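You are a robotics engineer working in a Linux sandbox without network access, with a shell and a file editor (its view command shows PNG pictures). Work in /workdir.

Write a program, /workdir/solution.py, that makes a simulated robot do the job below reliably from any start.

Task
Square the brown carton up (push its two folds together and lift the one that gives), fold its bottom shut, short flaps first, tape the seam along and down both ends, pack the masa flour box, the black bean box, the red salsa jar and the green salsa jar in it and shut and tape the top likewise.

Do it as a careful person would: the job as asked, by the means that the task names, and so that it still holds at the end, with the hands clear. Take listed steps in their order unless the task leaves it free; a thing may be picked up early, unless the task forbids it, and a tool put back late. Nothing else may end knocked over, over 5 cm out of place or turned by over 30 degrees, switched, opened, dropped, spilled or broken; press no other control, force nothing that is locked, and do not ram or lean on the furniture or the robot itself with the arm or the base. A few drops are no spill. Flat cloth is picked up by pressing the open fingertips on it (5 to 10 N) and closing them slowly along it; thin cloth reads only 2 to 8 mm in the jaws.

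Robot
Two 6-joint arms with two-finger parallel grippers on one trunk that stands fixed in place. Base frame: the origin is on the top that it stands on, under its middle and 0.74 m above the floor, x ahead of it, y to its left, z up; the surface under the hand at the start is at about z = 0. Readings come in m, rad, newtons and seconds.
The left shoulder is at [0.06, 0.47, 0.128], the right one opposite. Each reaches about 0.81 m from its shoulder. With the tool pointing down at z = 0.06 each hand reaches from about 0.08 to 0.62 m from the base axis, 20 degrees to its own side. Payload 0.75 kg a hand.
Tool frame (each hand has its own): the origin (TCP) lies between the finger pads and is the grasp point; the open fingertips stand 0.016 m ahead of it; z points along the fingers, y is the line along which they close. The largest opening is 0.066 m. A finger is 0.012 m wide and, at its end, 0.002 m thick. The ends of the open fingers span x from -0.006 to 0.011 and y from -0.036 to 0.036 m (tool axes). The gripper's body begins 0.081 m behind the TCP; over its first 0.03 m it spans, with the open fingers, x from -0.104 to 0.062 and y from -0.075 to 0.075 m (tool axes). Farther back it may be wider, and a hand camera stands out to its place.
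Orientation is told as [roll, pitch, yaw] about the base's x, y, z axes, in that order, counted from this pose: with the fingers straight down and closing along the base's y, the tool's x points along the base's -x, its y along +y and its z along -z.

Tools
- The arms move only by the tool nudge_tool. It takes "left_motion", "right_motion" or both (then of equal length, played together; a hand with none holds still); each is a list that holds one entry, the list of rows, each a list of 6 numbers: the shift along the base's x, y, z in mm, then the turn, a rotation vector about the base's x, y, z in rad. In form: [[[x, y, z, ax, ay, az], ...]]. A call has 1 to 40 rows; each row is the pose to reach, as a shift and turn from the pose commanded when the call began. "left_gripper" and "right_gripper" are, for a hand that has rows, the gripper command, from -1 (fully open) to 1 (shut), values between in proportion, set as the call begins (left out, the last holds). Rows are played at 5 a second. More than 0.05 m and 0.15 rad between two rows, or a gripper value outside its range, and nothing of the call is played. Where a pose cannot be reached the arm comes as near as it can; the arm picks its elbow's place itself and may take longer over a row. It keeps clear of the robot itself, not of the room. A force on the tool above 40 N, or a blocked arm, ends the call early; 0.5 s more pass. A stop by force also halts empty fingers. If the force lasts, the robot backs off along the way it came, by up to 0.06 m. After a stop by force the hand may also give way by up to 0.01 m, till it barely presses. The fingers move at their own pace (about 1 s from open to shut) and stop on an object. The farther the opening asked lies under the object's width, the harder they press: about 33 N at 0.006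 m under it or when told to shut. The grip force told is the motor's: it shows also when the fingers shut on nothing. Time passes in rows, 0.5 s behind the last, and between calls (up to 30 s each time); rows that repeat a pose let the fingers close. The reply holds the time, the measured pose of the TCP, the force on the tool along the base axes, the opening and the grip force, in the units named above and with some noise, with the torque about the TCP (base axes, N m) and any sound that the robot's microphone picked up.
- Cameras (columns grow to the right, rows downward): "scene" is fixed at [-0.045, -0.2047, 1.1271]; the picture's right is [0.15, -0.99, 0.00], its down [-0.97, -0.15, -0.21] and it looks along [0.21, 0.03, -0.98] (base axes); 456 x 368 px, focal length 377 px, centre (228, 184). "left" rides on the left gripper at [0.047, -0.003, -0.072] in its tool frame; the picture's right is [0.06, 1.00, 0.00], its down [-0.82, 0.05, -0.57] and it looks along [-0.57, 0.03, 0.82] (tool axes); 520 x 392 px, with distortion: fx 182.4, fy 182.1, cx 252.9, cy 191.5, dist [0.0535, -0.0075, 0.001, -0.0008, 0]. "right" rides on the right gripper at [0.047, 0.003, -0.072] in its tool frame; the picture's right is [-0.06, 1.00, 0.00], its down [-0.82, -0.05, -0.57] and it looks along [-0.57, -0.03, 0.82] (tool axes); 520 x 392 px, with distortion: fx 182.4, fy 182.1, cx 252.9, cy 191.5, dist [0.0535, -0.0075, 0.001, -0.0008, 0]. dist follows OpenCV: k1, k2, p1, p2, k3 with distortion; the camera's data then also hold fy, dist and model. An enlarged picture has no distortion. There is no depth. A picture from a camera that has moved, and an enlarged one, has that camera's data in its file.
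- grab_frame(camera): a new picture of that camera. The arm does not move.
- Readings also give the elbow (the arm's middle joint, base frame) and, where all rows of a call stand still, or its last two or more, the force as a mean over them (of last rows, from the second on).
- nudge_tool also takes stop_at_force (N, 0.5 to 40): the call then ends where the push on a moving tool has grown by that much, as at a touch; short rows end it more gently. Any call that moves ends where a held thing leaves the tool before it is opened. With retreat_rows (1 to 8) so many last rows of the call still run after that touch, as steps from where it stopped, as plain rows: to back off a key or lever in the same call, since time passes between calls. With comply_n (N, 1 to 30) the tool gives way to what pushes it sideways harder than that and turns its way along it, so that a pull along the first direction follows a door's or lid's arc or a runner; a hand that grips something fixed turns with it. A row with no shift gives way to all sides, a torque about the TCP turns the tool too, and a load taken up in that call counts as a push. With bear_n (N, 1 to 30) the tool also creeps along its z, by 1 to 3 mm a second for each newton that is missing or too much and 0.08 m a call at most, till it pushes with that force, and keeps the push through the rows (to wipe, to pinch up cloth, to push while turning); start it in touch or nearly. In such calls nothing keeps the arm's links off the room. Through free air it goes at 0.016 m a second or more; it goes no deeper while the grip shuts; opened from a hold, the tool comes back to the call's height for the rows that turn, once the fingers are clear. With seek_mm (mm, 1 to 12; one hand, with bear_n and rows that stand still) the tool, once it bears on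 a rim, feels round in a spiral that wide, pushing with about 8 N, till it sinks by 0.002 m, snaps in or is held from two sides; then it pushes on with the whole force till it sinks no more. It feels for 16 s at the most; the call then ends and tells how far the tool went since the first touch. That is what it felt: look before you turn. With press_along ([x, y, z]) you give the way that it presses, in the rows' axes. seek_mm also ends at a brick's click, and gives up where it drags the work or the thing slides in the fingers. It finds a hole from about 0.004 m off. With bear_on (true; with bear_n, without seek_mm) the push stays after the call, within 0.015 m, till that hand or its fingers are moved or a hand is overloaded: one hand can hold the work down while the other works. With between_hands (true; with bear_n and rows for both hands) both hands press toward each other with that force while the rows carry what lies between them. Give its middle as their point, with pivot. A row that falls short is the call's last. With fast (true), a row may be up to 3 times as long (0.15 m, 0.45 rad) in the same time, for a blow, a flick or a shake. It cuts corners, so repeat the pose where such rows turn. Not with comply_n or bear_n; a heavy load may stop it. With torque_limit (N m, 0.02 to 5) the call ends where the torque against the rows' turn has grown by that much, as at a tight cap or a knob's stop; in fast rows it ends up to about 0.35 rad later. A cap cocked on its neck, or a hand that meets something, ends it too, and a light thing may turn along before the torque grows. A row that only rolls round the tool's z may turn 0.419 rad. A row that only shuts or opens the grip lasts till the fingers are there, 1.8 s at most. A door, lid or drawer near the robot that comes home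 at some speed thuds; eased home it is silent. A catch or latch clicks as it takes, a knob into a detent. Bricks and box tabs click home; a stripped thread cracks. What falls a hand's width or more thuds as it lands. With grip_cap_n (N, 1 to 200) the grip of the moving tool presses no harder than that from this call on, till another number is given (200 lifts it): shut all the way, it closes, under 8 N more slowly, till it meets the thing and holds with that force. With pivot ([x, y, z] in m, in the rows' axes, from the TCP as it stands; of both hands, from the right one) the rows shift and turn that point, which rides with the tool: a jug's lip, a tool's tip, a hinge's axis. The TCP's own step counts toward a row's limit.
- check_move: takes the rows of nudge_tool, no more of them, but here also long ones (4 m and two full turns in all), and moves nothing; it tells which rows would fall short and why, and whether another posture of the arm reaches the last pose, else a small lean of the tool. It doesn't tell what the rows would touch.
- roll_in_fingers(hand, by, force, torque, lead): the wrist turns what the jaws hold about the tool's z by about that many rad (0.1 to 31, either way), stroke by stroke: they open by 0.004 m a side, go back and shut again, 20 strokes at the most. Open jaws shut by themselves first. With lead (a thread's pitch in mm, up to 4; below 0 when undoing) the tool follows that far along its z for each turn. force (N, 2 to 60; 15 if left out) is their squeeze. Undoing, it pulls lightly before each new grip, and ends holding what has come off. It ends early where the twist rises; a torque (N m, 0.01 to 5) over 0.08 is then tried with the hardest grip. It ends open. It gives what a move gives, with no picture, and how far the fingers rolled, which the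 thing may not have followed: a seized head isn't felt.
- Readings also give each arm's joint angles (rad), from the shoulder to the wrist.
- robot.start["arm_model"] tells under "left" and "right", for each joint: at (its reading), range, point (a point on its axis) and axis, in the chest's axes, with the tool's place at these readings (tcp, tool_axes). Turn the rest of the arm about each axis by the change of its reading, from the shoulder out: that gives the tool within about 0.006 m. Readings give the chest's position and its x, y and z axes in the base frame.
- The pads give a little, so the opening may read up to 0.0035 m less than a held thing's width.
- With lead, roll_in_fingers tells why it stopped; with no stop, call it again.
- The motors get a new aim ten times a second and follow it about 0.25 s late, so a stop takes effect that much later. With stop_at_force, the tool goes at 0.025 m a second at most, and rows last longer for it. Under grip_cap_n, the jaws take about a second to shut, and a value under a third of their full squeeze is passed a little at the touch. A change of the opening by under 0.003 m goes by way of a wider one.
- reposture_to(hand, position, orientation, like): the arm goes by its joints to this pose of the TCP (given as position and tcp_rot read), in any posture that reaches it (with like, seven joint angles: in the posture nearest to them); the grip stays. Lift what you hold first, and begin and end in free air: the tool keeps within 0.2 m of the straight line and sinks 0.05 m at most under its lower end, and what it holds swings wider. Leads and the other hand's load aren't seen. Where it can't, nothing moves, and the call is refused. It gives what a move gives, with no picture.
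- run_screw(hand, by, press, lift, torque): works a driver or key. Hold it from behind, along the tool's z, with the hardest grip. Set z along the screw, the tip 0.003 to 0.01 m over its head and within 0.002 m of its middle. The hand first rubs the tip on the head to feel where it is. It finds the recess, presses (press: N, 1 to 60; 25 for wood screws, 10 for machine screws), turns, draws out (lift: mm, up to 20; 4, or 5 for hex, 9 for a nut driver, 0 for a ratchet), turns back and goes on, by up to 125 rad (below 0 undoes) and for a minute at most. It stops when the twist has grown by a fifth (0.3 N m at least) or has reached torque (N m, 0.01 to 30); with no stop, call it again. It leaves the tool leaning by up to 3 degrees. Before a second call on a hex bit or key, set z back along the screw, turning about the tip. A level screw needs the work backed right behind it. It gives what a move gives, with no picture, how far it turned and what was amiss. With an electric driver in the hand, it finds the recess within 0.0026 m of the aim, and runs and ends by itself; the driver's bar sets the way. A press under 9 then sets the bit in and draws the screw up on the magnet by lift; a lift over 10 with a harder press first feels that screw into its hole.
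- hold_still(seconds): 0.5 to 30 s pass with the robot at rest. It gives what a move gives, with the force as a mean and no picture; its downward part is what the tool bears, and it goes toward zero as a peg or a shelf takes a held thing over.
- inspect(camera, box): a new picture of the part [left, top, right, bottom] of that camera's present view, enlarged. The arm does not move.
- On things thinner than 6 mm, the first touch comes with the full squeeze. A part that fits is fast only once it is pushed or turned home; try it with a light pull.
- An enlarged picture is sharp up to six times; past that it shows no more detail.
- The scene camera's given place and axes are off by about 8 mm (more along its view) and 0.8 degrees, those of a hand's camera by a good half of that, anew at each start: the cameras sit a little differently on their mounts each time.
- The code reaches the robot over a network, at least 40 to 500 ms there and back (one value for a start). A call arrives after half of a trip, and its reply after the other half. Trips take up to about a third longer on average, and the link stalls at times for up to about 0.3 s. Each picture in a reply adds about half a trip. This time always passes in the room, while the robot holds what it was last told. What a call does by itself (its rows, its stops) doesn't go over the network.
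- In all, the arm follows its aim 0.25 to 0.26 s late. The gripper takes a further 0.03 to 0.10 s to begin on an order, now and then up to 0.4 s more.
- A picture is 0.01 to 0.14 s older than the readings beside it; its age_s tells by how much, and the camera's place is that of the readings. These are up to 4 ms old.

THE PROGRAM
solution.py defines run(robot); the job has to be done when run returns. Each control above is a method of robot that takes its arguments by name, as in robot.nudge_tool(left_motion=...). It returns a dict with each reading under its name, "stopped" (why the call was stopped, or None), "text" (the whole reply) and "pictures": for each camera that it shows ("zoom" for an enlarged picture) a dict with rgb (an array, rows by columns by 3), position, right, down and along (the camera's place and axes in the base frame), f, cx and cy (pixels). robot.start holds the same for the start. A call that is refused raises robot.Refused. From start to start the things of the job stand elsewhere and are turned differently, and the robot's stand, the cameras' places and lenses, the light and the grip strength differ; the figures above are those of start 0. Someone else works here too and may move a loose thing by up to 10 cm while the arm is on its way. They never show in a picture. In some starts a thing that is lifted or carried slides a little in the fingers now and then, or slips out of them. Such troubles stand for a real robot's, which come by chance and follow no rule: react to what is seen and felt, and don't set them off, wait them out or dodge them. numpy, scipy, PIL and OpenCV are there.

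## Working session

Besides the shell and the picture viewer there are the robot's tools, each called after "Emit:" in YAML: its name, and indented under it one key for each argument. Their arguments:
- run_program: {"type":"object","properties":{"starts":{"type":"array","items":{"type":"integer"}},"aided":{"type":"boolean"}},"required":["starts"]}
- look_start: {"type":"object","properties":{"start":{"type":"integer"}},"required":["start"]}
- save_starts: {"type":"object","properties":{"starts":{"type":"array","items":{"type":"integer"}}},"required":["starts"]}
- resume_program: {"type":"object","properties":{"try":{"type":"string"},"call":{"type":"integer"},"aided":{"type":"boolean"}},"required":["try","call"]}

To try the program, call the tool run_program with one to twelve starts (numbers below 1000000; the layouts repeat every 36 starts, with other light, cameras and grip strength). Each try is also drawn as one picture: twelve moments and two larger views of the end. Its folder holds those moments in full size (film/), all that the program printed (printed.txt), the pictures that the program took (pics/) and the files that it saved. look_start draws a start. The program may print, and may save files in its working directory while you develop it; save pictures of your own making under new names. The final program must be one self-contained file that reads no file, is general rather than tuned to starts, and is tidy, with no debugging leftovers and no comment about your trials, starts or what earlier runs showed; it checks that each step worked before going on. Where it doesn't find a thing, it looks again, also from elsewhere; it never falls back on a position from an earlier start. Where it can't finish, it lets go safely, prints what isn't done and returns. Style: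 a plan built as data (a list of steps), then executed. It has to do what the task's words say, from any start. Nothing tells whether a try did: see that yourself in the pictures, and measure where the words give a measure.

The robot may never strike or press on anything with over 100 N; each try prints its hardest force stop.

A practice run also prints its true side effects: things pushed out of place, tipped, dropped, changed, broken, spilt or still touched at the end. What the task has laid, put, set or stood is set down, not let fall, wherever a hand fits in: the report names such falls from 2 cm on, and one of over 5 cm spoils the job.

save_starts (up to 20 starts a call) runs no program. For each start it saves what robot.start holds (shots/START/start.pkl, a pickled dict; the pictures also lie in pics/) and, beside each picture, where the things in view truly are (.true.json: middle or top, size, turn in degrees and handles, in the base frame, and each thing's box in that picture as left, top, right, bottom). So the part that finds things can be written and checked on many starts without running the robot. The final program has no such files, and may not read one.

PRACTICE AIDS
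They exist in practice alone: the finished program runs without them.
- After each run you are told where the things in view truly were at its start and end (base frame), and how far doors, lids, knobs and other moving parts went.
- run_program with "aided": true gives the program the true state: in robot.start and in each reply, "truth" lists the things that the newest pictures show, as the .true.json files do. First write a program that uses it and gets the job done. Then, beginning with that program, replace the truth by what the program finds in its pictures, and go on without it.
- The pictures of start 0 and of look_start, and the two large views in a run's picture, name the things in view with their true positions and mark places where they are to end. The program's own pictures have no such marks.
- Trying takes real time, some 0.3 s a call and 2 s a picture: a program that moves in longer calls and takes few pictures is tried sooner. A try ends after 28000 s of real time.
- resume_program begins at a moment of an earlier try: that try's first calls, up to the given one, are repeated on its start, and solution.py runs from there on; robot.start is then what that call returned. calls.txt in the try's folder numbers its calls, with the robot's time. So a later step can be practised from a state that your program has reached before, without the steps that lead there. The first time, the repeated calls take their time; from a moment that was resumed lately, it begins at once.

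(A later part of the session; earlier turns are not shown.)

```bash
cd /workdir && cat dev/steps.py
```

```text
# ---- Hand poses at the work ----

def slant(d, dip):
    """Tool axes with the fingers along the level direction d, dipped by some degrees, and closing level."""
    c, s = np.cos(rad(dip)), np.sin(rad(dip))
    return aim(c * d - s * Z, -s * d - c * Z)


def tips(p, R):
    """The tool pose that has p midway between the fingertips."""
    return pose(p - R @ vec(0.0035, 0, 0.017), R)


def finger(p, R, d, gap=OPEN):
    """The tool pose that has the tip of the finger on the side of d at p."""
    return tips(p - R[:, 1] * np.sign(R[:, 1] @ d) * (gap / 2 + 0.001), R)


def on_wall(p, R, d):
    """The tool pose whose fingertips touch a wall at p with their leading corners, coming along d."""
    return tips(p - d * 0.005 * abs(R[:, 0] @ d), R)


def clamp(job, middle, axis, half, turns, force=0.0):
    """Poses of both hands that hold the carton between them along an axis that points to the left."""
    pair = []
    for arm, d, R in zip((job.left, job.right), (-axis, axis), turns):
        pair.append(arm.pressing(on_wall(middle - d * half, R, d), force * d))
    return pair


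# ---- Clearing the table and packing ----

PARKS = [SHOULDER['left'] * (1, 1, 0) + 0.38 * heading(a) for a in (0.46, 0.2, -0.06, -0.32)]
# Where each of the goods goes in the carton, and the side that the hand camera is on then.
SEATS = {MASA: (-0.05, -0.021, -X), BEANS: (0.052, -0.019, -X), RED_JAR: (-0.044, 0.039, Y), GREEN_JAR: (0.044, 0.039, Y)}


def best_grip(job, arm, name, depths, tilts):
    """The grip on one of the goods, as a tool pose in its frame, that leaves the most room; and that room."""
    space, place, options = job.space(arm, (name, 'table')), job.places[name], [(-1, None)]
    for turn in np.arange(0, 2 * np.pi, np.pi / 12 if name in JARS else np.pi):
        for depth in depths:
            for tilt in tilts:
                grip = pose((0, 0, GOODS[name][1][2] - depth), rz(turn) @ DOWN @ ry(-tilt))
                joints = [ik(arm.side, shift(place @ grip, up * Z)) for up in (0, 0.075)]
                if min(margin(q) for q in joints) > 0.12 and min(q[2] for q in joints) > 0.4:
                    room = min(0.008, *(space.gaps(q).min() for q in joints))
                    options.append((room - 0.012 * tilt - 0.2 * (depths[0] - depth) - 0.001 * abs(joints[0][5]), grip))
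    return max(options, key=lambda option: option[0])


def pick(job, arm, name, depths, tilts):
    """Looks at one of the goods from above and grips it; returns the grip."""
    size = GOODS[name][1]
    for _ in range(4):
        before, grip = job.places[name], best_grip(job, arm, name, depths, tilts)[1]
        if grip is None:
            raise Trouble('the %s is out of reach' % name)
        job.travel(arm, shift(before @ grip, 0.075 * Z), before @ grip, gap=OPEN)
        if not job.see_good(arm, name):
            job.survey_goods(before[:3, 3])
        elif apart(job.places[name], before)[0] < 0.012:
            break
    else:
        raise Trouble('the %s is not where it was' % name)
    if name in JARS:
        job.places[name][:3, :3] = before[:3, :3]
    hold = arm.took = job.places[name] @ grip
    job.move(arm, shift(hold, 0.045 * Z))
    job.settle(arm)
    job.move(arm, hold, speed=0.08)
    if arm.T[2, 3] - hold[2, 3] > 0.008:
        raise Trouble('the fingers came down on something by the %s' % name)
    job.grip(arm, 0)
    check_held(arm, name)
    job.forget(name)
    hull = [(x * (size[0] / 2 - 0.024), 0, z, 0.03) for x in (-1, 1) for z in (0.026, size[2] - 0.022)]
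    arm.load = np.array([(*at(inv(grip), ball[:3]), ball[3]) for ball in hull])
    arm.holds, arm.burden = name, vec(0, 0, 0.03, 0.2)
    return grip


def check_held(arm, name):
    if abs(arm.gap + 0.002 - GOODS[name][1][1]) > 0.007:
        raise Trouble('the %s is not between the fingers' % name)


def release(job, arm, gap):
    arm.holds, arm.load, arm.burden = None, None, np.zeros(4)
    job.grip(arm, gap)


def carry(job, arm, name, to):
    """Sets one of the goods down elsewhere, carrying it low."""
    grip = pick(job, arm, name, (0.02, 0.004), (0, 0.25, 0.5))
    place = pose(to, rz(bearing(to - SHOULDER[arm.side]) - bearing(-grip[:3, 0])))
    job.move(arm, shift(arm.aimed, 0.02 * Z), speed=0.08)
    job.travel(arm, shift(place @ grip, 0.02 * Z), place @ grip)
    check_held(arm, name)
    job.move(arm, place @ grip, speed=0.05)
    release(job, arm, OPEN)
    job.note_good(name, ground(place))
    job.move(arm, shift(place @ grip, 0.075 * Z))
    if not job.see_good(arm, name):
        raise Trouble('the %s does not stand where it was put' % name)


def survey(job):
    """Finds the goods, the tape gun and the flat carton."""
    job.search('one of the things', vec(0.27, -0.1, 0), lambda views: len(views) > 2 and
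               job.find_goods(views) and job.find_gun(views) and job.find_blank(views))
    job.gun_home = job.places['gun']
    job.forget('unseen things')


def clear_table(job):
    """Parks the goods at the left; the right hand first passes over what the left one cannot reach."""
    def room(p, but=None):
        return min(np.linalg.norm(job.places[name][:3, 3] - p) for name in GOODS if name != but)

    def rating(arm, name):
        return best_grip(job, arm, name, (0.02, 0.004), (0, 0.25, 0.5))[0]

    job.recount_goods()
    for _ in range(2 * len(GOODS)):
        waiting = [name for name in GOODS if job.places[name][0, 3] < 0.3 or job.places[name][1, 3] < 0.31]
        if not waiting:
            return
        job.travel(job.right, REST['right'])
        name = max(waiting, key=lambda name: rating(job.left, name) + 0.03 * job.places[name][1, 3])
        if rating(job.left, name) < -0.02:
            name = max(waiting, key=lambda name: rating(job.right, name))
            job.travel(job.left, REST['left'])
            between = [vec(x, y, 0) for x in (0.22, 0.17, 0.27) for y in (0.02, 0.06, -0.02)]
            carry(job, job.right, name, max(between, key=lambda p: min(room(p, name), 0.13)))
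            job.travel(job.right, REST['right'])
        carry(job, job.left, name, max(PARKS, key=lambda p: min(room(p, name), 0.085)))
    raise Trouble('the table could not be cleared')


def pack(job, name):
    """Lowers one of the goods into its seat in the carton, and looks that it stands there."""
    arm, (x, y, side), size, C = job.left, SEATS[name], GOODS[name][1], job.carton
    foot = at(C, (x, y, -0.045))
    seat = pose(foot + (size[2] - 0.002) * Z, C[:3, :3] @ aim(-Z, side))
    way = [pose(at(C, (0.6 * x, 0.1, 0.195)), rot(C[:3, 0], rad(-15)) @ seat[:3, :3]),
           shift(seat, 0.105 * Z + 0.02 * C[:3, 1]), shift(seat, 0.08 * Z)]

    def is_in():
        job.move(arm, way[1])
        found = job.see_packed(name, foot)
        job.move(arm, way[0])
        return found

    if name not in job.pieces:
        job.travel(arm, *way, gap=OPEN)
        if is_in():
            return
    job.recount_goods()
    job.travel(job.right, REST['right'])
    pick(job, arm, name, (0.002,), (0,))
    job.move(arm, shift(arm.aimed, 0.1 * Z), speed=0.1)
    job.travel(arm, *way, seat)
    job.move(arm, *way[1:], speed=0.1)
    job.settle(arm)
    check_held(arm, name)
    job.move(arm, seat, speed=0.06)
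    if arm.T[2, 3] - seat[2, 3] > 0.025:
        job.move(arm, *way[::-1], speed=0.1)
        raise Trouble('the %s does not go down into the carton' % name)
    release(job, arm, size[1] + 0.005)
    job.move(arm, way[2])
    job.grip(arm, OPEN)
    if not is_in():
        raise Trouble('the %s does not stand in the carton' % name)


# ---- Making up the carton ----

BLANK_SPOT = vec(0.215, 0.06, 0)


def slide_path(job, start, goal):
    """Places (x, y, turn) through which the flat carton can slide without meeting anything."""
    posts = [(0, 0, 0.058)] + [(*at(job.places['gun'], ball[:3])[:2], ball[3] + 0.004) for ball in GUN_BALLS]
    sheet = job.boxes['leaflet'][0]
    posts += [(*at(sheet, (x, 0.133 / -sheet[2, 1], -0.03))[:2], 0.02) for x in np.linspace(-0.21, 0.21, 8)]
    posts, weights = np.array(posts), np.r_[30, [8] * len(GUN_BALLS), [30] * 8]
    n = int(np.linalg.norm((goal - start) * (1, 1, 0.25)) / 0.025) + 2

    def misfit(x):
        way = np.vstack([start, x.reshape(-1, 3), goal])
        out = [np.diff(way, axis=0) * (1, 1, 0.25), np.diff(way, 2, axis=0) * (1, 1, 0.25)]
        for place in way[1:-1]:
            d = abs(at(inv(flat(place)), posts * (1, 1, 0)))[:, :2] - (0.126, 0.181)
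            out.append((np.linalg.norm(d.clip(0), axis=1) + d.max(1).clip(None, 0) - posts[:, 2]).clip(None, 0) * weights)
        return np.concatenate([part.ravel() for part in out])

    t = np.linspace(0, 1, n + 1)[1:-1, None]
    first = start + (goal - start) * t ** (0.4, 1.3, 1)
    return np.vstack([start, least_squares(misfit, first.ravel(), max_nfev=40).x.reshape(-1, 3), goal])


def slide_to_middle(job):
    """Presses the right fingertips on the flat carton and draws it in front of the robot, looking after each stretch."""
    arm = job.right
    for _ in range(9):
        if not job.find_blank(job.carton_views(job.pieces['carton'], [] if job.blank[1] < -0.1 else job.arms.values())):
            job.search('the flat carton', job.places['carton'][:3, 3], job.find_blank)
        there = (abs(job.blank - BLANK_SPOT)[:2] < (0.018, 0.03)).all()
        if there and -0.35 < job.blank[2] < 0.18:
            return
        # The carton turns only while it slides, so one that lies askew is first drawn back.
        goal = BLANK_SPOT - (0, 0.1 * there, 0)
        touch = tips(vec(0, np.interp(job.blank[1], (-0.3, 0), (0.09, -0.05)), 0.0105), aim(-Z, -Y))
        way = [x for x in slide_path(job, job.blank, goal)[:10] if (flat(x) @ touch)[1, 3] < 0.04]
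        poses = [flat(x) @ touch for x in way]
        job.travel(job.left, REST['left'])
        job.travel(arm, shift(poses[0], 0.06 * Z), *poses, gap=OPEN)
        if not job.still_there(arm, 'carton'):
            job.rest()
            continue
        job.move(arm, shift(poses[0], 0.01 * Z), arm.pressing(poses[0], -8 * Z), speed=0.06)
        job.move(arm, *[arm.pressing(T, -8 * Z + 3 * unit(T[:3, 3] - S[:3, 3])) for S, T in zip(poses, poses[1:])], speed=0.07)
        job.move(arm, shift(arm.T, 0.05 * Z), speed=0.08)
        job.blank = way[-1]
        job.note('carton', flat(way[-1]), blank_shape(way[-1]), flat(way[-1]), (0.126, 0.181, 0.011, 0))
        job.travel(arm, REST['right'])
    raise Trouble('the flat carton did not slide into place')


def square_up(job):
    """Pushes the two folds together with a fingertip each, lifts the right one, and bends the creases past square."""
    left, right = job.left, job.right
    for height in (0.0115, 0.013, 0.01, 0.0115):
        B = flat(job.blank)
        f, s = B[:3, 0], B[:3, 1]
        turns = [aim(d * np.cos(rad(dip)) - Z * np.sin(rad(dip)), -f) for d, dip in ((-s, 45), (s, 60))]
        errors = np.zeros(2)

        def at_left(y, z):
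            return finger(at(B, (0, y, z + errors[0])), turns[0], s, 0.012)

        def at_right(y, z):
            return finger(at(B, (0, y, z + errors[1])), turns[1], -s)

        def on_arc(angle, radius):
            return at_right(-0.03 - radius * np.cos(rad(angle)), 0.0037 + radius * np.sin(rad(angle)))

        def outside(z):
            return at_left(0.195, z), at_right(-0.195, z)

        job.travel_both([outside(0.04), outside(0)], (0.012, OPEN))
        job.move_both(outside(0.008), speed=0.08)
        job.settle(left, right)
        job.move_both([arm.pressing(T, -7 * Z) for arm, T in zip((left, right), outside(-0.002))], speed=0.03)
        errors += [arm.T[2, 3] - T[2, 3] for arm, T in zip((left, right), outside(0.0007))]
        job.move_both(outside(0.008), (at_left(0.19, 0.003), at_right(-0.19, height)), speed=0.03)
        job.settle(left, right, within=0.0007, tries=3)
        job.move_both((at_left(0.176, 0.003), at_right(-0.175, height)), speed=0.03)
        arc = [on_arc(angle, 0.145) for angle in (8, 14, 20, 26, 31)]
        job.move(right, *arc, speed=0.05)
        # A fold that does not give holds the finger back.
        if (right.aimed - right.T)[:3, 3] @ s < 0.014:
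            arc += [on_arc(*a) for a in ((38, 0.145), (45, 0.145), (60, 0.144), (70, 0.141), (80, 0.136), (88, 0.124), (93, 0.118))]
            job.move(right, *arc[5:], speed=0.05)
            guess = vec(*at(B, 0.075 * Y)[:2], job.blank[2], np.pi / 2)
            if job.find_tube(job.carton_views(tube_shape(guess), []) + [job.look(side, tube_shape(guess)) for side in SIDES], guess):
                break
        job.move(right, *arc[::-1], at_right(-0.18, height), speed=0.06)
        job.move_both(outside(0.012), outside(0.06), speed=0.06)
        slide_to_middle(job)
    else:
        raise Trouble('the fold does not give')
    job.move(left, shift(left.aimed, 0.03 * s + 0.01 * Z), shift(left.aimed, 0.06 * s + 0.07 * Z))
    job.travel(left, REST['left'])
    beyond = [shift(on_arc(a, 0.15 - 0.036 / np.sin(rad(a))), -0.003 * s) for a in (105, 115, 125)]
    job.move(right, *beyond, speed=0.05)
    job.move(right, *beyond[1::-1], on_arc(90, 0.14), on_arc(70, 0.17), on_arc(50, 0.19), speed=0.08)
    job.note_tube(guess - (0, 0.03, 0, 0.12))


def stand_up(job):
    """Holds the tube by its short walls and stands it on its top flaps."""
    if not job.find_tube(job.carton_views(job.pieces['carton'], job.arms.values()), job.tube):
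        raise Trouble('the carton is not open')
    T, angle = flat(job.tube), job.tube[3]
    middle, yaw = at(T, CARD * Z + 0.075 * vec(0, -np.cos(angle), np.sin(angle))), job.tube[2] + np.pi / 2
    spot, across = vec(*SPOT[:2], ON_FLAPS), rad(80)

    def held(p, yaw, roll, half=0.106, force=6):
        u = heading(yaw)
        Q = rot(u, rad(roll))
        return clamp(job, p + 0.035 * Q[:, 2], u, half, [Q @ aim(d, -Z) for d in (-u, u)], force)

    way = [held(middle + 0.02 * Z, yaw, 0, 0.145, 0), held(middle, yaw, 0, 0.13, 0), held(middle, yaw, 0),
           held(middle + 0.07 * Z, yaw, 0), *[held(spot + 0.045 * Z, across, roll) for roll in (30, 60, 90)],
           held(spot, across, 90), held(spot, across, 90, 0.145, 0)]
    job.travel_both(way)
    job.move_both(way[1])
    job.settle(job.left, job.right)
    job.move_both(way[2], speed=0.04)
    job.move_both(*way[3:-2], speed=0.1)
    job.move_both(*way[-2:], speed=0.05)
    job.note_carton(pose(spot, rz(across)), (0, 0, 0, 0))


def crease_short_flaps(job):
    """Folds the short flaps right in once, from both sides, so that they stay half shut."""
    C = job.carton

    def pushed(angle, dip):
        return [C @ tips(on_flap(name, angle, 0.05, 0.005), slant(FLAPS[name][0], dip)) for name in ('far', 'near')]

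    way = [pushed(-40, 25)] + [pushed(angle, 35 + 0.2 * angle) for angle in np.linspace(-10, 105, 9)]
    job.travel_both([[shift(T, -0.02 * T[:3, 2]) for T in way[0]]] + way)
    job.move_both(*way, speed=0.08)
    job.move_both(*way[::-1])
    job.note_carton(C, (50, 50, 0, 0))


def turn_by_walls(job, to_go):
    """Holds the standing carton by two walls and takes it to its spot, turning it by up to about a quarter of the way round."""
    start, level = vec(*job.carton[:2, 3], SPOT[2] + to_go), job.carton[2, 3]
    quarters = max(0, np.ceil((to_go - rad(100)) / rad(90)))
    start[2] -= quarters * rad(90)
    half = 0.076 if quarters % 2 else 0.106
    dip, gap, height, lift, force = (0, OPEN, 0.005, 0.012, 6) if level == ON_FLAPS else (rad(30), 0, 0.03, 0.004, 9)

    def held(t, up=0.0, wide=0.0):
        x = start + (SPOT - start) * t * (1, 1, 1.045)
        way = heading(np.interp(x[2], rad((23, 80, 113)), rad((58, 80, 95))))
        turns = [aim(d * np.cos(dip) - Z * np.sin(dip), np.cross(Z, way)) for d in (-way, way)]
        return clamp(job, vec(x[0], x[1], level + height + up), heading(x[2]), half + wide, turns, 0 if wide else min(force, 5 + 10 * t))

    way = [held(0, 0, 0.03), held(0), *[held(t, lift) for t in np.linspace(0, 1, 9)], held(1), held(1, 0, 0.024)]
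    job.travel_both(way, (gap, gap))
    job.move_both(way[1], speed=0.04)
    job.move_both(*way[2:-2], speed=0.06, spin=0.25)
    job.move_both(*way[-2:], speed=0.05)
    job.note_carton(flat(SPOT + (0, 0, quarters * rad(90)), level), job.flaps.values())


def bring_to_spot(job, slack=1.0):
    """Looks at the standing carton, and turns and shifts it until it stands on its spot."""
    for i in range(5):
        job.see_carton()
        off = ground(job.carton) - SPOT
        off[2] = (off[2] + rad(30)) % (2 * np.pi) - rad(30)
        if (abs(off) < vec(0.01, 0.012, rad(4)) * (slack + 0.3 * i)).all():
            return
        turn_by_walls(job, off[2])
    raise Trouble('the carton does not stay on its spot')
```

```bash
cd /workdir && cat dev/things.py dev/plan.py
```

```text
# ---- The things ----

MASA, BEANS, RED_JAR, GREEN_JAR = 'masa flour box', 'black bean box', 'red salsa jar', 'green salsa jar'
JARS = (RED_JAR, GREEN_JAR)
GOODS = {MASA: ('yellow', vec(0.085, 0.045, 0.075)), BEANS: ('blue', vec(0.07, 0.04, 0.065)),
         RED_JAR: ('gold', vec(0.054, 0.054, 0.072)), GREEN_JAR: ('gold', vec(0.054, 0.054, 0.072))}
LOOKALIKES = {'card': ('leaflet', 'gun'), 'red or orange': ('leaflet',), 'yellow': JARS, 'gold': (MASA, *JARS), 'blue': ()}

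# The carton's frame lies amid its walls, with x along the seam. For each upper flap: the way it folds, how far its
# crease lies from the middle and above it, and its half width.
FLAPS = {'near': (X, 0.105, 0.047, 0.075), 'far': (-X, 0.105, 0.047, 0.075),
         'right': (Y, 0.075, 0.051, 0.105), 'left': (-Y, 0.075, 0.051, 0.105)}
USUAL_FLAPS = [(0, 0, 0, 0), (50, 50, 0, 0), (85, 85, 45, 0), (87, 87, 45, 45), (90, 90, 90, 90), (-16, -16, -42, -42), (45, 45, -42, -42)]
CARD, FLAP, TOP = 0.0035, 0.075, 0.054
ON_FLAPS, ON_BOTTOM = 0.126, 0.0525
BLANK = block((-0.126, -0.181, 0), (0.126, 0.181, 0.01))[None]

# The gun's frame lies amid its roller, with x away from the handle, y toward the roll, and z up when it lies.
HANDLE, ROLL = block((-0.291, 0.026, -0.017), (-0.156, 0.048, 0.016)), vec(-0.103, 0.062, 0)
GUN = np.array([np.resize(HANDLE, (32, 3)), disc(*ROLL[:2], 0.053, -0.024, 0.024)])
GUN_RED = np.array([np.resize(block((-0.243, 0.0267, -0.022), (-0.159, 0.0473, 0.011)), (32, 3)), disc(-0.096, 0.062, 0.037, 0.018, 0.0185)])
GUN_MIDDLE = vec(-0.141, 0.055, 0)
GUN_GRIP = pose((-0.175, 0.037, -0.004), aim(-Z, -X))
GUN_BALLS = np.array([(0, 0, 0.018, 0.014), (0, 0, -0.018, 0.014), (-0.04, 0.02, 0, 0.035)]
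                     + [(x, 0.037, 0, 0.02) for x in (-0.215, -0.245, -0.275)]
                     + [(*(ROLL + 0.026 * heading(a)), 0.032) for a in np.arange(6) * np.pi / 3])


def shape_of(name):
    """The shape of one of the goods at (x, y, turn); of a jar, only the lid."""
    size = GOODS[name][1]
    piece = disc(0, 0, 0.0258, size[2] - 0.01, size[2]) if name in JARS else block(size * (-0.5, -0.5, 0), size * (0.5, 0.5, 1))
    return lambda x: at(flat(x), piece[None])


def blank_shape(x):
    return at(flat(x), BLANK)


def gun_shape(x):
    """The lying gun, by the place of its roll."""
    return at(flat(x, 0.03), GUN - ROLL)


def gun_grip_at(x):
    """The tool's pose in the gun's frame after a slide along the handle, a slide across it, a swing and a twist."""
    return pose(GUN_GRIP[:3, 3] + (x[0], 0, x[1]), rz(x[3]) @ ry(x[2]) @ GUN_GRIP[:3, :3])


def tube_shape(x):
    """The carton as it lies on a long wall at (x, y, turn), with its short walls raised by an angle."""
    up = 2 * 0.075 * vec(0, -np.cos(x[3]), np.sin(x[3]))
    folds = np.array([0.105 * Y, 0.105 * Y + up, up - 0.105 * Y, -0.105 * Y]) + CARD * Z
    pieces = [[p + end * half * X + out * np.cross(unit(b - a), X) for p in (a, b) for end in (-1, 1) for out in (0, CARD)]
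              for a, b, half in zip(folds, np.roll(folds, -1, 0), (0.122, 0.126, 0.122, 0.126))]
    return at(flat(x), pieces)


def on_flap(name, angle, radius, out=0.0):
    """A point in the carton's frame, this far along a flap that is folded in by some degrees, and this far outside it."""
    d, half, height, _ = FLAPS[name]
    c, s = np.cos(rad(angle)), np.sin(rad(angle))
    return height * Z - half * d + radius * (c * Z + s * d) + out * (s * Z - c * d)


def carton_shape(x, level):
    """The standing carton at (x, y, turn) with its middle at this level; then its shear and its upper flaps' angles."""
    pieces = []
    for (name, (d, half, height, width)), angle in zip(FLAPS.items(), x[4:]):
        ends = [side * np.cross(Z, d) for side in (-1, 1)]
        pieces.append([end * (width + CARD) + z * Z - (half + out) * d for end in ends for z in (-level, height) for out in (0, CARD)])
        pieces.append([end * width + on_flap(name, angle, r, out) for end in ends for r in (0, FLAP) for out in (0, CARD)])
    if level == ON_BOTTOM:
        pieces.append(block((-0.105, -0.075, -level), (0.105, 0.075, -0.045)))
    return at(flat(x, level), np.array(pieces) @ np.array([[1, 0, 0], [x[3], 1, 0], [0, 0, 1]]))


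SPOT = vec(0.228, 0.015, rad(23))
REST = {'left': vec(-0.55, -0.55, 1.95, 0, 1.55, 0), 'right': vec(0.35, -0.75, 2.1, 0, 1.6, 0)}
# Places from which a hand looks down on the table.
STATIONS = (('left', vec(0.27, 0.08, 0.3)), ('right', vec(0.27, -0.3, 0.3)), ('left', vec(0.42, 0.45, 0.3)),
            ('left', vec(0.17, 0.12, 0.26)), ('right', vec(0.2, -0.15, 0.26)), ('right', vec(0.35, -0.15, 0.3)))


class Job(Rig):
    """The robot together with what it knows of the things on the table."""

    def __init__(self, robot):
        super().__init__(robot)
        self.places, self.pieces, self.packed = {}, {}, []
        self.blank = self.tube = self.carton = self.flaps = None
        self.gun_home = self.gun_grip = self.gun_seen = self.felt = None
        self.pressed = self.gun_dropped = False

    def note(self, name, place, pieces, box, size):
        self.places[name], self.pieces[name], self.boxes[name] = place, pieces, (box, vec(*size))

    def forget(self, *names):
        for name in names:
            self.pieces.pop(name, None)
            self.boxes.pop(name, None)

    def sight(self, views, colour, without=()):
        return Sight(views, colour, [self.pieces[n] for n in LOOKALIKES[colour] if n in self.pieces and n not in without])

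    def rest(self):
        for arm in sorted(self.arms.values(), key=lambda arm: -arm.T[2, 3]):
            self.travel(arm, REST[arm.side])

    def watch(self, arm, target):
        """Takes a free hand to where its camera looks down on a place from the arm's own side."""
        for turn in (0, -0.3, 0.3, -0.6, 0.6):
            eye = vec(*target[:2], 0.35) + 0.25 * heading(bearing(SHOULDER[arm.side] - target) + turn)
            R = sighting(target - eye, 0, 0.4)
            q = ik(arm.side, pose(eye - R @ self.mounts[arm.side][:3, 3], R))
            if margin(q) > 0.1 and self.space(arm).gaps(q).min() > 0.02:
                return self.travel(arm, q, gap=OPEN)

    def search(self, what, near, find, arms=None):
        """Gathers views, from the stations nearest to a place first, until `find` is content with them."""
        sides = [arm.side for arm in arms or self.arms.values()]
        for side in sides:
            self.travel(self.arms[side], REST[side])
        region = corners((0.22, -0.1, 0.03), vec(0.26, 0.45, 0.03))
        views = [self.look('scene', np.vstack([region, corners(near, 0.1)]))]
        for side, p in sorted((s for s in STATIONS if s[0] in sides), key=lambda station: np.linalg.norm(station[1] - near)):
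            self.travel(self.arms[side], pose(p, DOWN), gap=OPEN)
            views.append(self.look(side, corners(p * (1, 1, 0), vec(0.3, 0.6, 0))))
            self.travel(self.arms[side], REST[side])
            if find(views):
                return
        raise Trouble('%s could not be found' % what)

    # The goods

    def note_good(self, name, x):
        size = GOODS[name][1]
        box = (0, 0, size[2] / 2 - 0.022, 0.027) if name in JARS else (*size / 2, 0)
        self.note(name, flat(x), shape_of(name)(x), flat(x, size[2] / 2), box)

    def in_carton(self, x):
        return bool(self.packed) and (abs(at(inv(self.carton), (x[0], x[1], 0))[:2]) < (0.105, 0.075)).all()

    def find_goods(self, views):
        """Finds all goods that are not packed yet; False if one is missing."""
        for names in ((BEANS,), (MASA,), JARS):
            names = [name for name in names if name not in self.packed]
            if not names:
                continue
            (colour, size), shape = GOODS[names[0]], shape_of(names[0])
            sight, found = self.sight(views, colour, JARS), []
            for x in sight.search(shape, size[2], size[0], [0] if names[0] in JARS else np.arange(6) * np.pi / 6):
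                if sight.match(shape(x)) > 0.6 and not self.in_carton(x) and all(np.hypot(*(x - y)[:2]) > 0.04 for y in found):
                    found.append(x)
            if len(found) < len(names):
                return False
            reds = Sight(views, 'red')
            found = sorted(found[:len(names)], key=lambda x: -sum(
                (m.clip(0) * view.outline(disc(x[0], x[1], 0.027, 0, 0.06)[None])).sum() for view, m in zip(views, reds.maps)))
            for name, x in zip(names, found):
                self.note_good(name, x)
        return True

    def survey_goods(self, near):
        self.search('one of the goods', near, self.find_goods)

    def recount_goods(self):
        """Looks for the goods anew if one of them has been lost."""
        for name in GOODS:
            if name not in self.pieces:
                self.survey_goods(self.places[name][:3, 3])

    def see_good(self, arm, name):
        """Measures one of the goods from the hand above it; False if it is not where it was."""
        (colour, size), shape, place = GOODS[name], shape_of(name), self.places[name]
        view = self.look(arm.side, corners(at(place, size[2] * Z), vec(0.07, 0.07, 0)))
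        for views in ([view], [view, None]):
            sight = self.sight([v or self.look('scene', corners(place[:3, 3], 0.1)) for v in views], colour, [name])
            x = sight.fit(shape, ground(place), (0.008, 0.008, 0.15))
            if sight.match(shape(x)) > 0.8 and apart(flat(x), place)[0] < 0.03:
                self.note_good(name, x)
                return True
        return False

    def see_packed(self, name, foot):
        """Looks from the left hand whether one of the goods stands in the carton with its foot about here."""
        (colour, size), top = GOODS[name], foot + GOODS[name][1][2] * Z

        def shape(x):
            return shape_of(name)(x).clip((-9, -9, size[2] - 0.003)) + foot[2] * Z

        sight = self.sight([self.look('left', corners(top, vec(0.07, 0.07, 0)))], colour, [name])
        x = sight.fit(shape, (*foot[:2], ground(self.carton)[2]), (0.005, 0.005, 0.1), 0.05)
        if sight.match(shape(x)) < 0.3 or np.hypot(*(x - foot)[:2]) > 0.025:
            return False
        self.packed.append(name)
        self.pieces[name] = shape(x)
        return True

    # The gun

    def note_gun(self, G):
        self.note('gun', G, at(G, GUN), G @ pose((-0.073, 0.052, 0)), (0.086, 0.064, 0.029, 0))
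        self.boxes['handle'] = (G @ pose(HANDLE.mean(0)), vec(*np.ptp(HANDLE, axis=0) / 2, 0))

    def find_gun(self, views):
        sight = self.sight(views, 'red or orange')
        for x in sight.search(gun_shape, 0.054, 0.09, np.arange(18) * np.pi / 9):
            if sight.match(gun_shape(x)) > 0.6 and sight.match(gun_shape(x)[:1]) > 0.4:
                self.note_gun(flat(x, 0.03) @ pose(-ROLL))
                return True
        return False

    def see_gun(self):
        """Measures the lying gun from the right hand above it; False if it is not about where it was."""
        around = self.pieces['gun'].reshape(-1, 3)
        sight = self.sight([self.look('right', around + 0.04 * np.sign(around - around.mean(0)))], 'red or orange')
        x = sight.fit(gun_shape, ground(self.places['gun'] @ pose(ROLL)), (0.01, 0.01, 0.08))
        if min(sight.match(gun_shape(x)), sight.match(gun_shape(x)[:1])) < 0.65:
            return False
        self.note_gun(flat(x, 0.03) @ pose(-ROLL))
        return True

    def see_gun_grip(self):
        """Measures how the gun has slid and swung between the right fingers."""
        arm = self.right
        view = self.look('right', at(arm.T, corners((0, 0, 0.02), 0.2)))
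        sight = Sight([view], 'red')
        sight.maps[0] += sight.maps[0].clip(0) - view.evidence('red or orange').clip(0)

        def shape(x):
            return at(arm.T @ inv(gun_grip_at(x)), GUN_RED + vec(x[4], 0)[:, None, None] * Y)

        fits = (sight.fit(shape, self.gun_seen + (0, 0, swing, 0, 0), (0.004, 0.003, 0.05, 0.02, 0.001)) for swing in (0, -0.15, 0.15))
        x = next((x for x in fits if sight.match(shape(x)) > 0.8), None)
        if x is None:
            raise Trouble('the tape gun does not sit well in the hand')
        # A slide along the handle shows faintly, so only a long one is believed.
        if abs(x[0] + 0.003 - self.gun_seen[0]) < 0.009:
            x[0] = self.gun_seen[0]
        self.gun_seen, self.gun_grip = x, gun_grip_at(x)
        arm.load = np.c_[at(inv(self.gun_grip), GUN_BALLS[:, :3]), GUN_BALLS[:, 3]]

    # The carton

    def carton_views(self, pieces, watchers, border=0.045):
        """Views of the carton from the scene camera and both hands, of which these go to watch it first."""
        points = pieces.reshape(-1, 3)
        middle = (points.min(0) + points.max(0)) / 2
        for arm in sorted(watchers, key=lambda arm: -arm.T[2, 3]):
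            self.watch(arm, middle)
        around = points + border * np.sign(points - middle)
        return [self.look(name, around) for name in ('scene', *(arm.side for arm in watchers))]

    def still_there(self, arm, name):
        """Looks whether the carton is where it was last seen."""
        pieces = self.pieces[name]
        around = corners(pieces.mean((0, 1)), 0.25)
        return self.sight([self.look(camera, around) for camera in ('scene', arm.side)], 'card').match(pieces) > 0.7

    def find_blank(self, views):
        sight = self.sight(views, 'card')
        for x in sight.search(blank_shape, 0.01, 0.2, np.arange(-4, 4) * np.pi / 8)[:1]:
            if sight.match(blank_shape(x)) > 0.75:
                self.blank = vec(x[0], x[1], wrap(2 * x[2]) / 2)
                self.note('carton', flat(self.blank), blank_shape(x), flat(x), (0.126, 0.181, 0.011, 0))
                return True
        return False

    def note_tube(self, x):
        self.tube = vec(*x)
        lean = 0.075 * np.cos(x[3])
        self.note('carton', flat(x), tube_shape(x), flat(x) @ pose((0, -lean, 0)), (0.126, 0.108 + abs(lean), 0.007 + 0.15 * np.sin(x[3]), 0))

    def find_tube(self, views, guess):
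        sight = self.sight(views, 'card')
        x = max((sight.fit(tube_shape, guess + (0, dy, 0, 0), (0.015, 0.015, 0.1, 0.15)) for dy in (0, -0.05)),
                key=lambda x: sight.score(tube_shape(x)))
        if sight.match(tube_shape(x)) < 0.75 or not rad(55) < x[3] < rad(125):
            return False
        self.note_tube(x)
        return True

    def note_carton(self, place, flaps):
        """The standing carton's frame, and its upper flaps' angles in the order of FLAPS."""
        self.carton, self.flaps = place, dict(zip(FLAPS, flaps))
        pieces = carton_shape((*ground(place), 0, *flaps), place[2, 3])
        own = at(inv(place), pieces.reshape(-1, 3))
        self.note('carton', place, pieces, place @ pose((own.max(0) + own.min(0)) / 2), (*np.ptp(own, axis=0) / 2, 0))

    def see_carton(self, watchers=None):
        """Measures the standing carton and its upper flaps, beginning with what is expected of them."""
        level, start = self.carton[2, 3], vec(*ground(self.carton), 0, *self.flaps.values())

        def shape(x):
            return carton_shape(np.minimum(x, 93), level)

        def as_expected(y):
            return shape((*y, *start[3:]))

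        for wide in (False, True):
            views = self.carton_views(self.pieces['carton'], self.arms.values() if watchers is None else watchers, 0.16 if wide else 0.045)
            sight = self.sight(views, 'card')
            places = sight.search(as_expected, level + TOP, 0.15, start[2] + np.arange(-3, 3) * np.pi / 6) if wide else []
            place = max(places + [sight.fit(as_expected, start[:3], (0.015, 0.015, 0.09))], key=lambda y: sight.score(as_expected(y)))
            usual = max(USUAL_FLAPS, key=lambda flaps: sight.score(shape((*place, 0, *flaps))))
            fits = [sight.fit(shape, (*place, 0, *flaps), (0.005, 0.005, 0.03, 0.04, 15, 15, 15, 15), vec(0, 0, 0, 1, 1, 1, 1, 1) * 0.3)
                    for flaps in [start[4:]] + [usual] * bool(abs(usual - start[4:]).max() > 15)]
            x = max(fits, key=lambda x: sight.score(shape(x)))
            if sight.match(shape(x)) > 0.8:
                return self.note_carton(flat(x, level), np.minimum(x[4:], 93))
        raise Trouble('the carton does not stand as it should')


# ---- The plan ----

def lay_down(job, arm):
    """Puts what a hand still holds back where it was taken from."""
    name = arm.holds
    if name == 'gun' and arm.gap > 0.01:
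        put_gun_back(job)
    elif name in GOODS and arm.gap > 0.01:
        job.travel(arm, shift(arm.took, 0.03 * Z), arm.took)
        job.move(arm, arm.took, speed=0.05)
        job.note_good(name, ground(job.places[name]))


def let_go(job, arm):
    """Opens a hand and takes it a little way clear, by the first way that works."""
    if arm.holds == 'gun':
        job.gun_dropped = True
        job.note_gun(job.places['gun'])
    with suppress(Trouble):
        job.anchor(arm, arm.q)
    release(job, arm, OPEN)
    away = heading(bearing(arm.T[:3, 3] - job.other(arm).T[:3, 3]))
    for by in (0.02 * Z - 0.04 * arm.T[:3, 2], 0.01 * Z + 0.03 * away, 0.04 * Z):
        with suppress(Trouble):
            return job.move(arm, shift(arm.aimed, by), speed=0.08)


def back_off(job):
    """Lays down what the hands hold and takes them clear of the work."""
    for step, *args in [(step, arm) for step in (lay_down, let_go) for arm in (job.right, job.left)] + [(Job.rest,)]:
        try:
            step(job, *args)
        except Exception as trouble:
            print('While backing off: %s.' % trouble)
    job.pressed = False


def sealing(side):
    """The stages that shut and tape the side of the carton that is up; each end is taped while it faces the robot."""
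    take_gun = [(locate_gun,), (raise_gun,)]
    return [
        Stage('shut the ' + side, [(bring_to_spot,), (fold_short_flaps,), (fold_long_flaps,), (hold_seam,)]),
        Stage('tape the %s seam and one end' % side, [(hold_seam,), *take_gun, (tape_seam,), (tape_near_end,)]),
        Stage('put the tape gun back', [(put_gun_back,), (swap_ends,)]),
        Stage('tape the other end of the ' + side, [(bring_to_spot,), (press_seam, 0.07), *take_gun, (overlap,), (tape_near_end,)]),
        Stage('put the tape gun back', [(put_gun_back,)]),
    ]


# A stage is a list of steps with their arguments. After trouble the hands back off and the stage begins again.
Stage = namedtuple('Stage', 'what steps')
PLAN = [
    Stage('calibrate the arms and cameras', [(calibrate,)]),
    Stage('find the things', [(survey,)]),
    Stage('clear the table', [(clear_table,)]),
    Stage('square the carton up', [(slide_to_middle,), (square_up,)]),
    Stage('stand the carton on its top', [(stand_up,)]),
    Stage('crease the short bottom flaps', [(Job.see_carton,), (crease_short_flaps,)]),
    *sealing('bottom'),
    Stage('turn the carton over', [(bring_to_spot,), (turn_over,)]),
    Stage('open the top', [(bring_to_spot,), (open_wide,)]),
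    *[Stage('pack the ' + name, [(pack, name)]) for name in GOODS],
    *sealing('top'),
    Stage('take the hands clear', [(Job.rest,)]),
]
ATTEMPTS = 5


def perform(job, stage):
    """Runs one stage; False if it fails every time."""
    for _ in range(ATTEMPTS):
        try:
            for step, *args in stage.steps:
                step(job, *args)
            return True
        except Exception as trouble:
            print('Could not %s: %s.' % (stage.what, trouble))
        back_off(job)
    return False


def run(robot):
    job = Job(robot)
    for i, stage in enumerate(PLAN):
        if not perform(job, stage):
            print('Not done: %s.' % '; '.join(later.what for later in PLAN[i:]))
            return
    print('The carton is packed and taped.')
```

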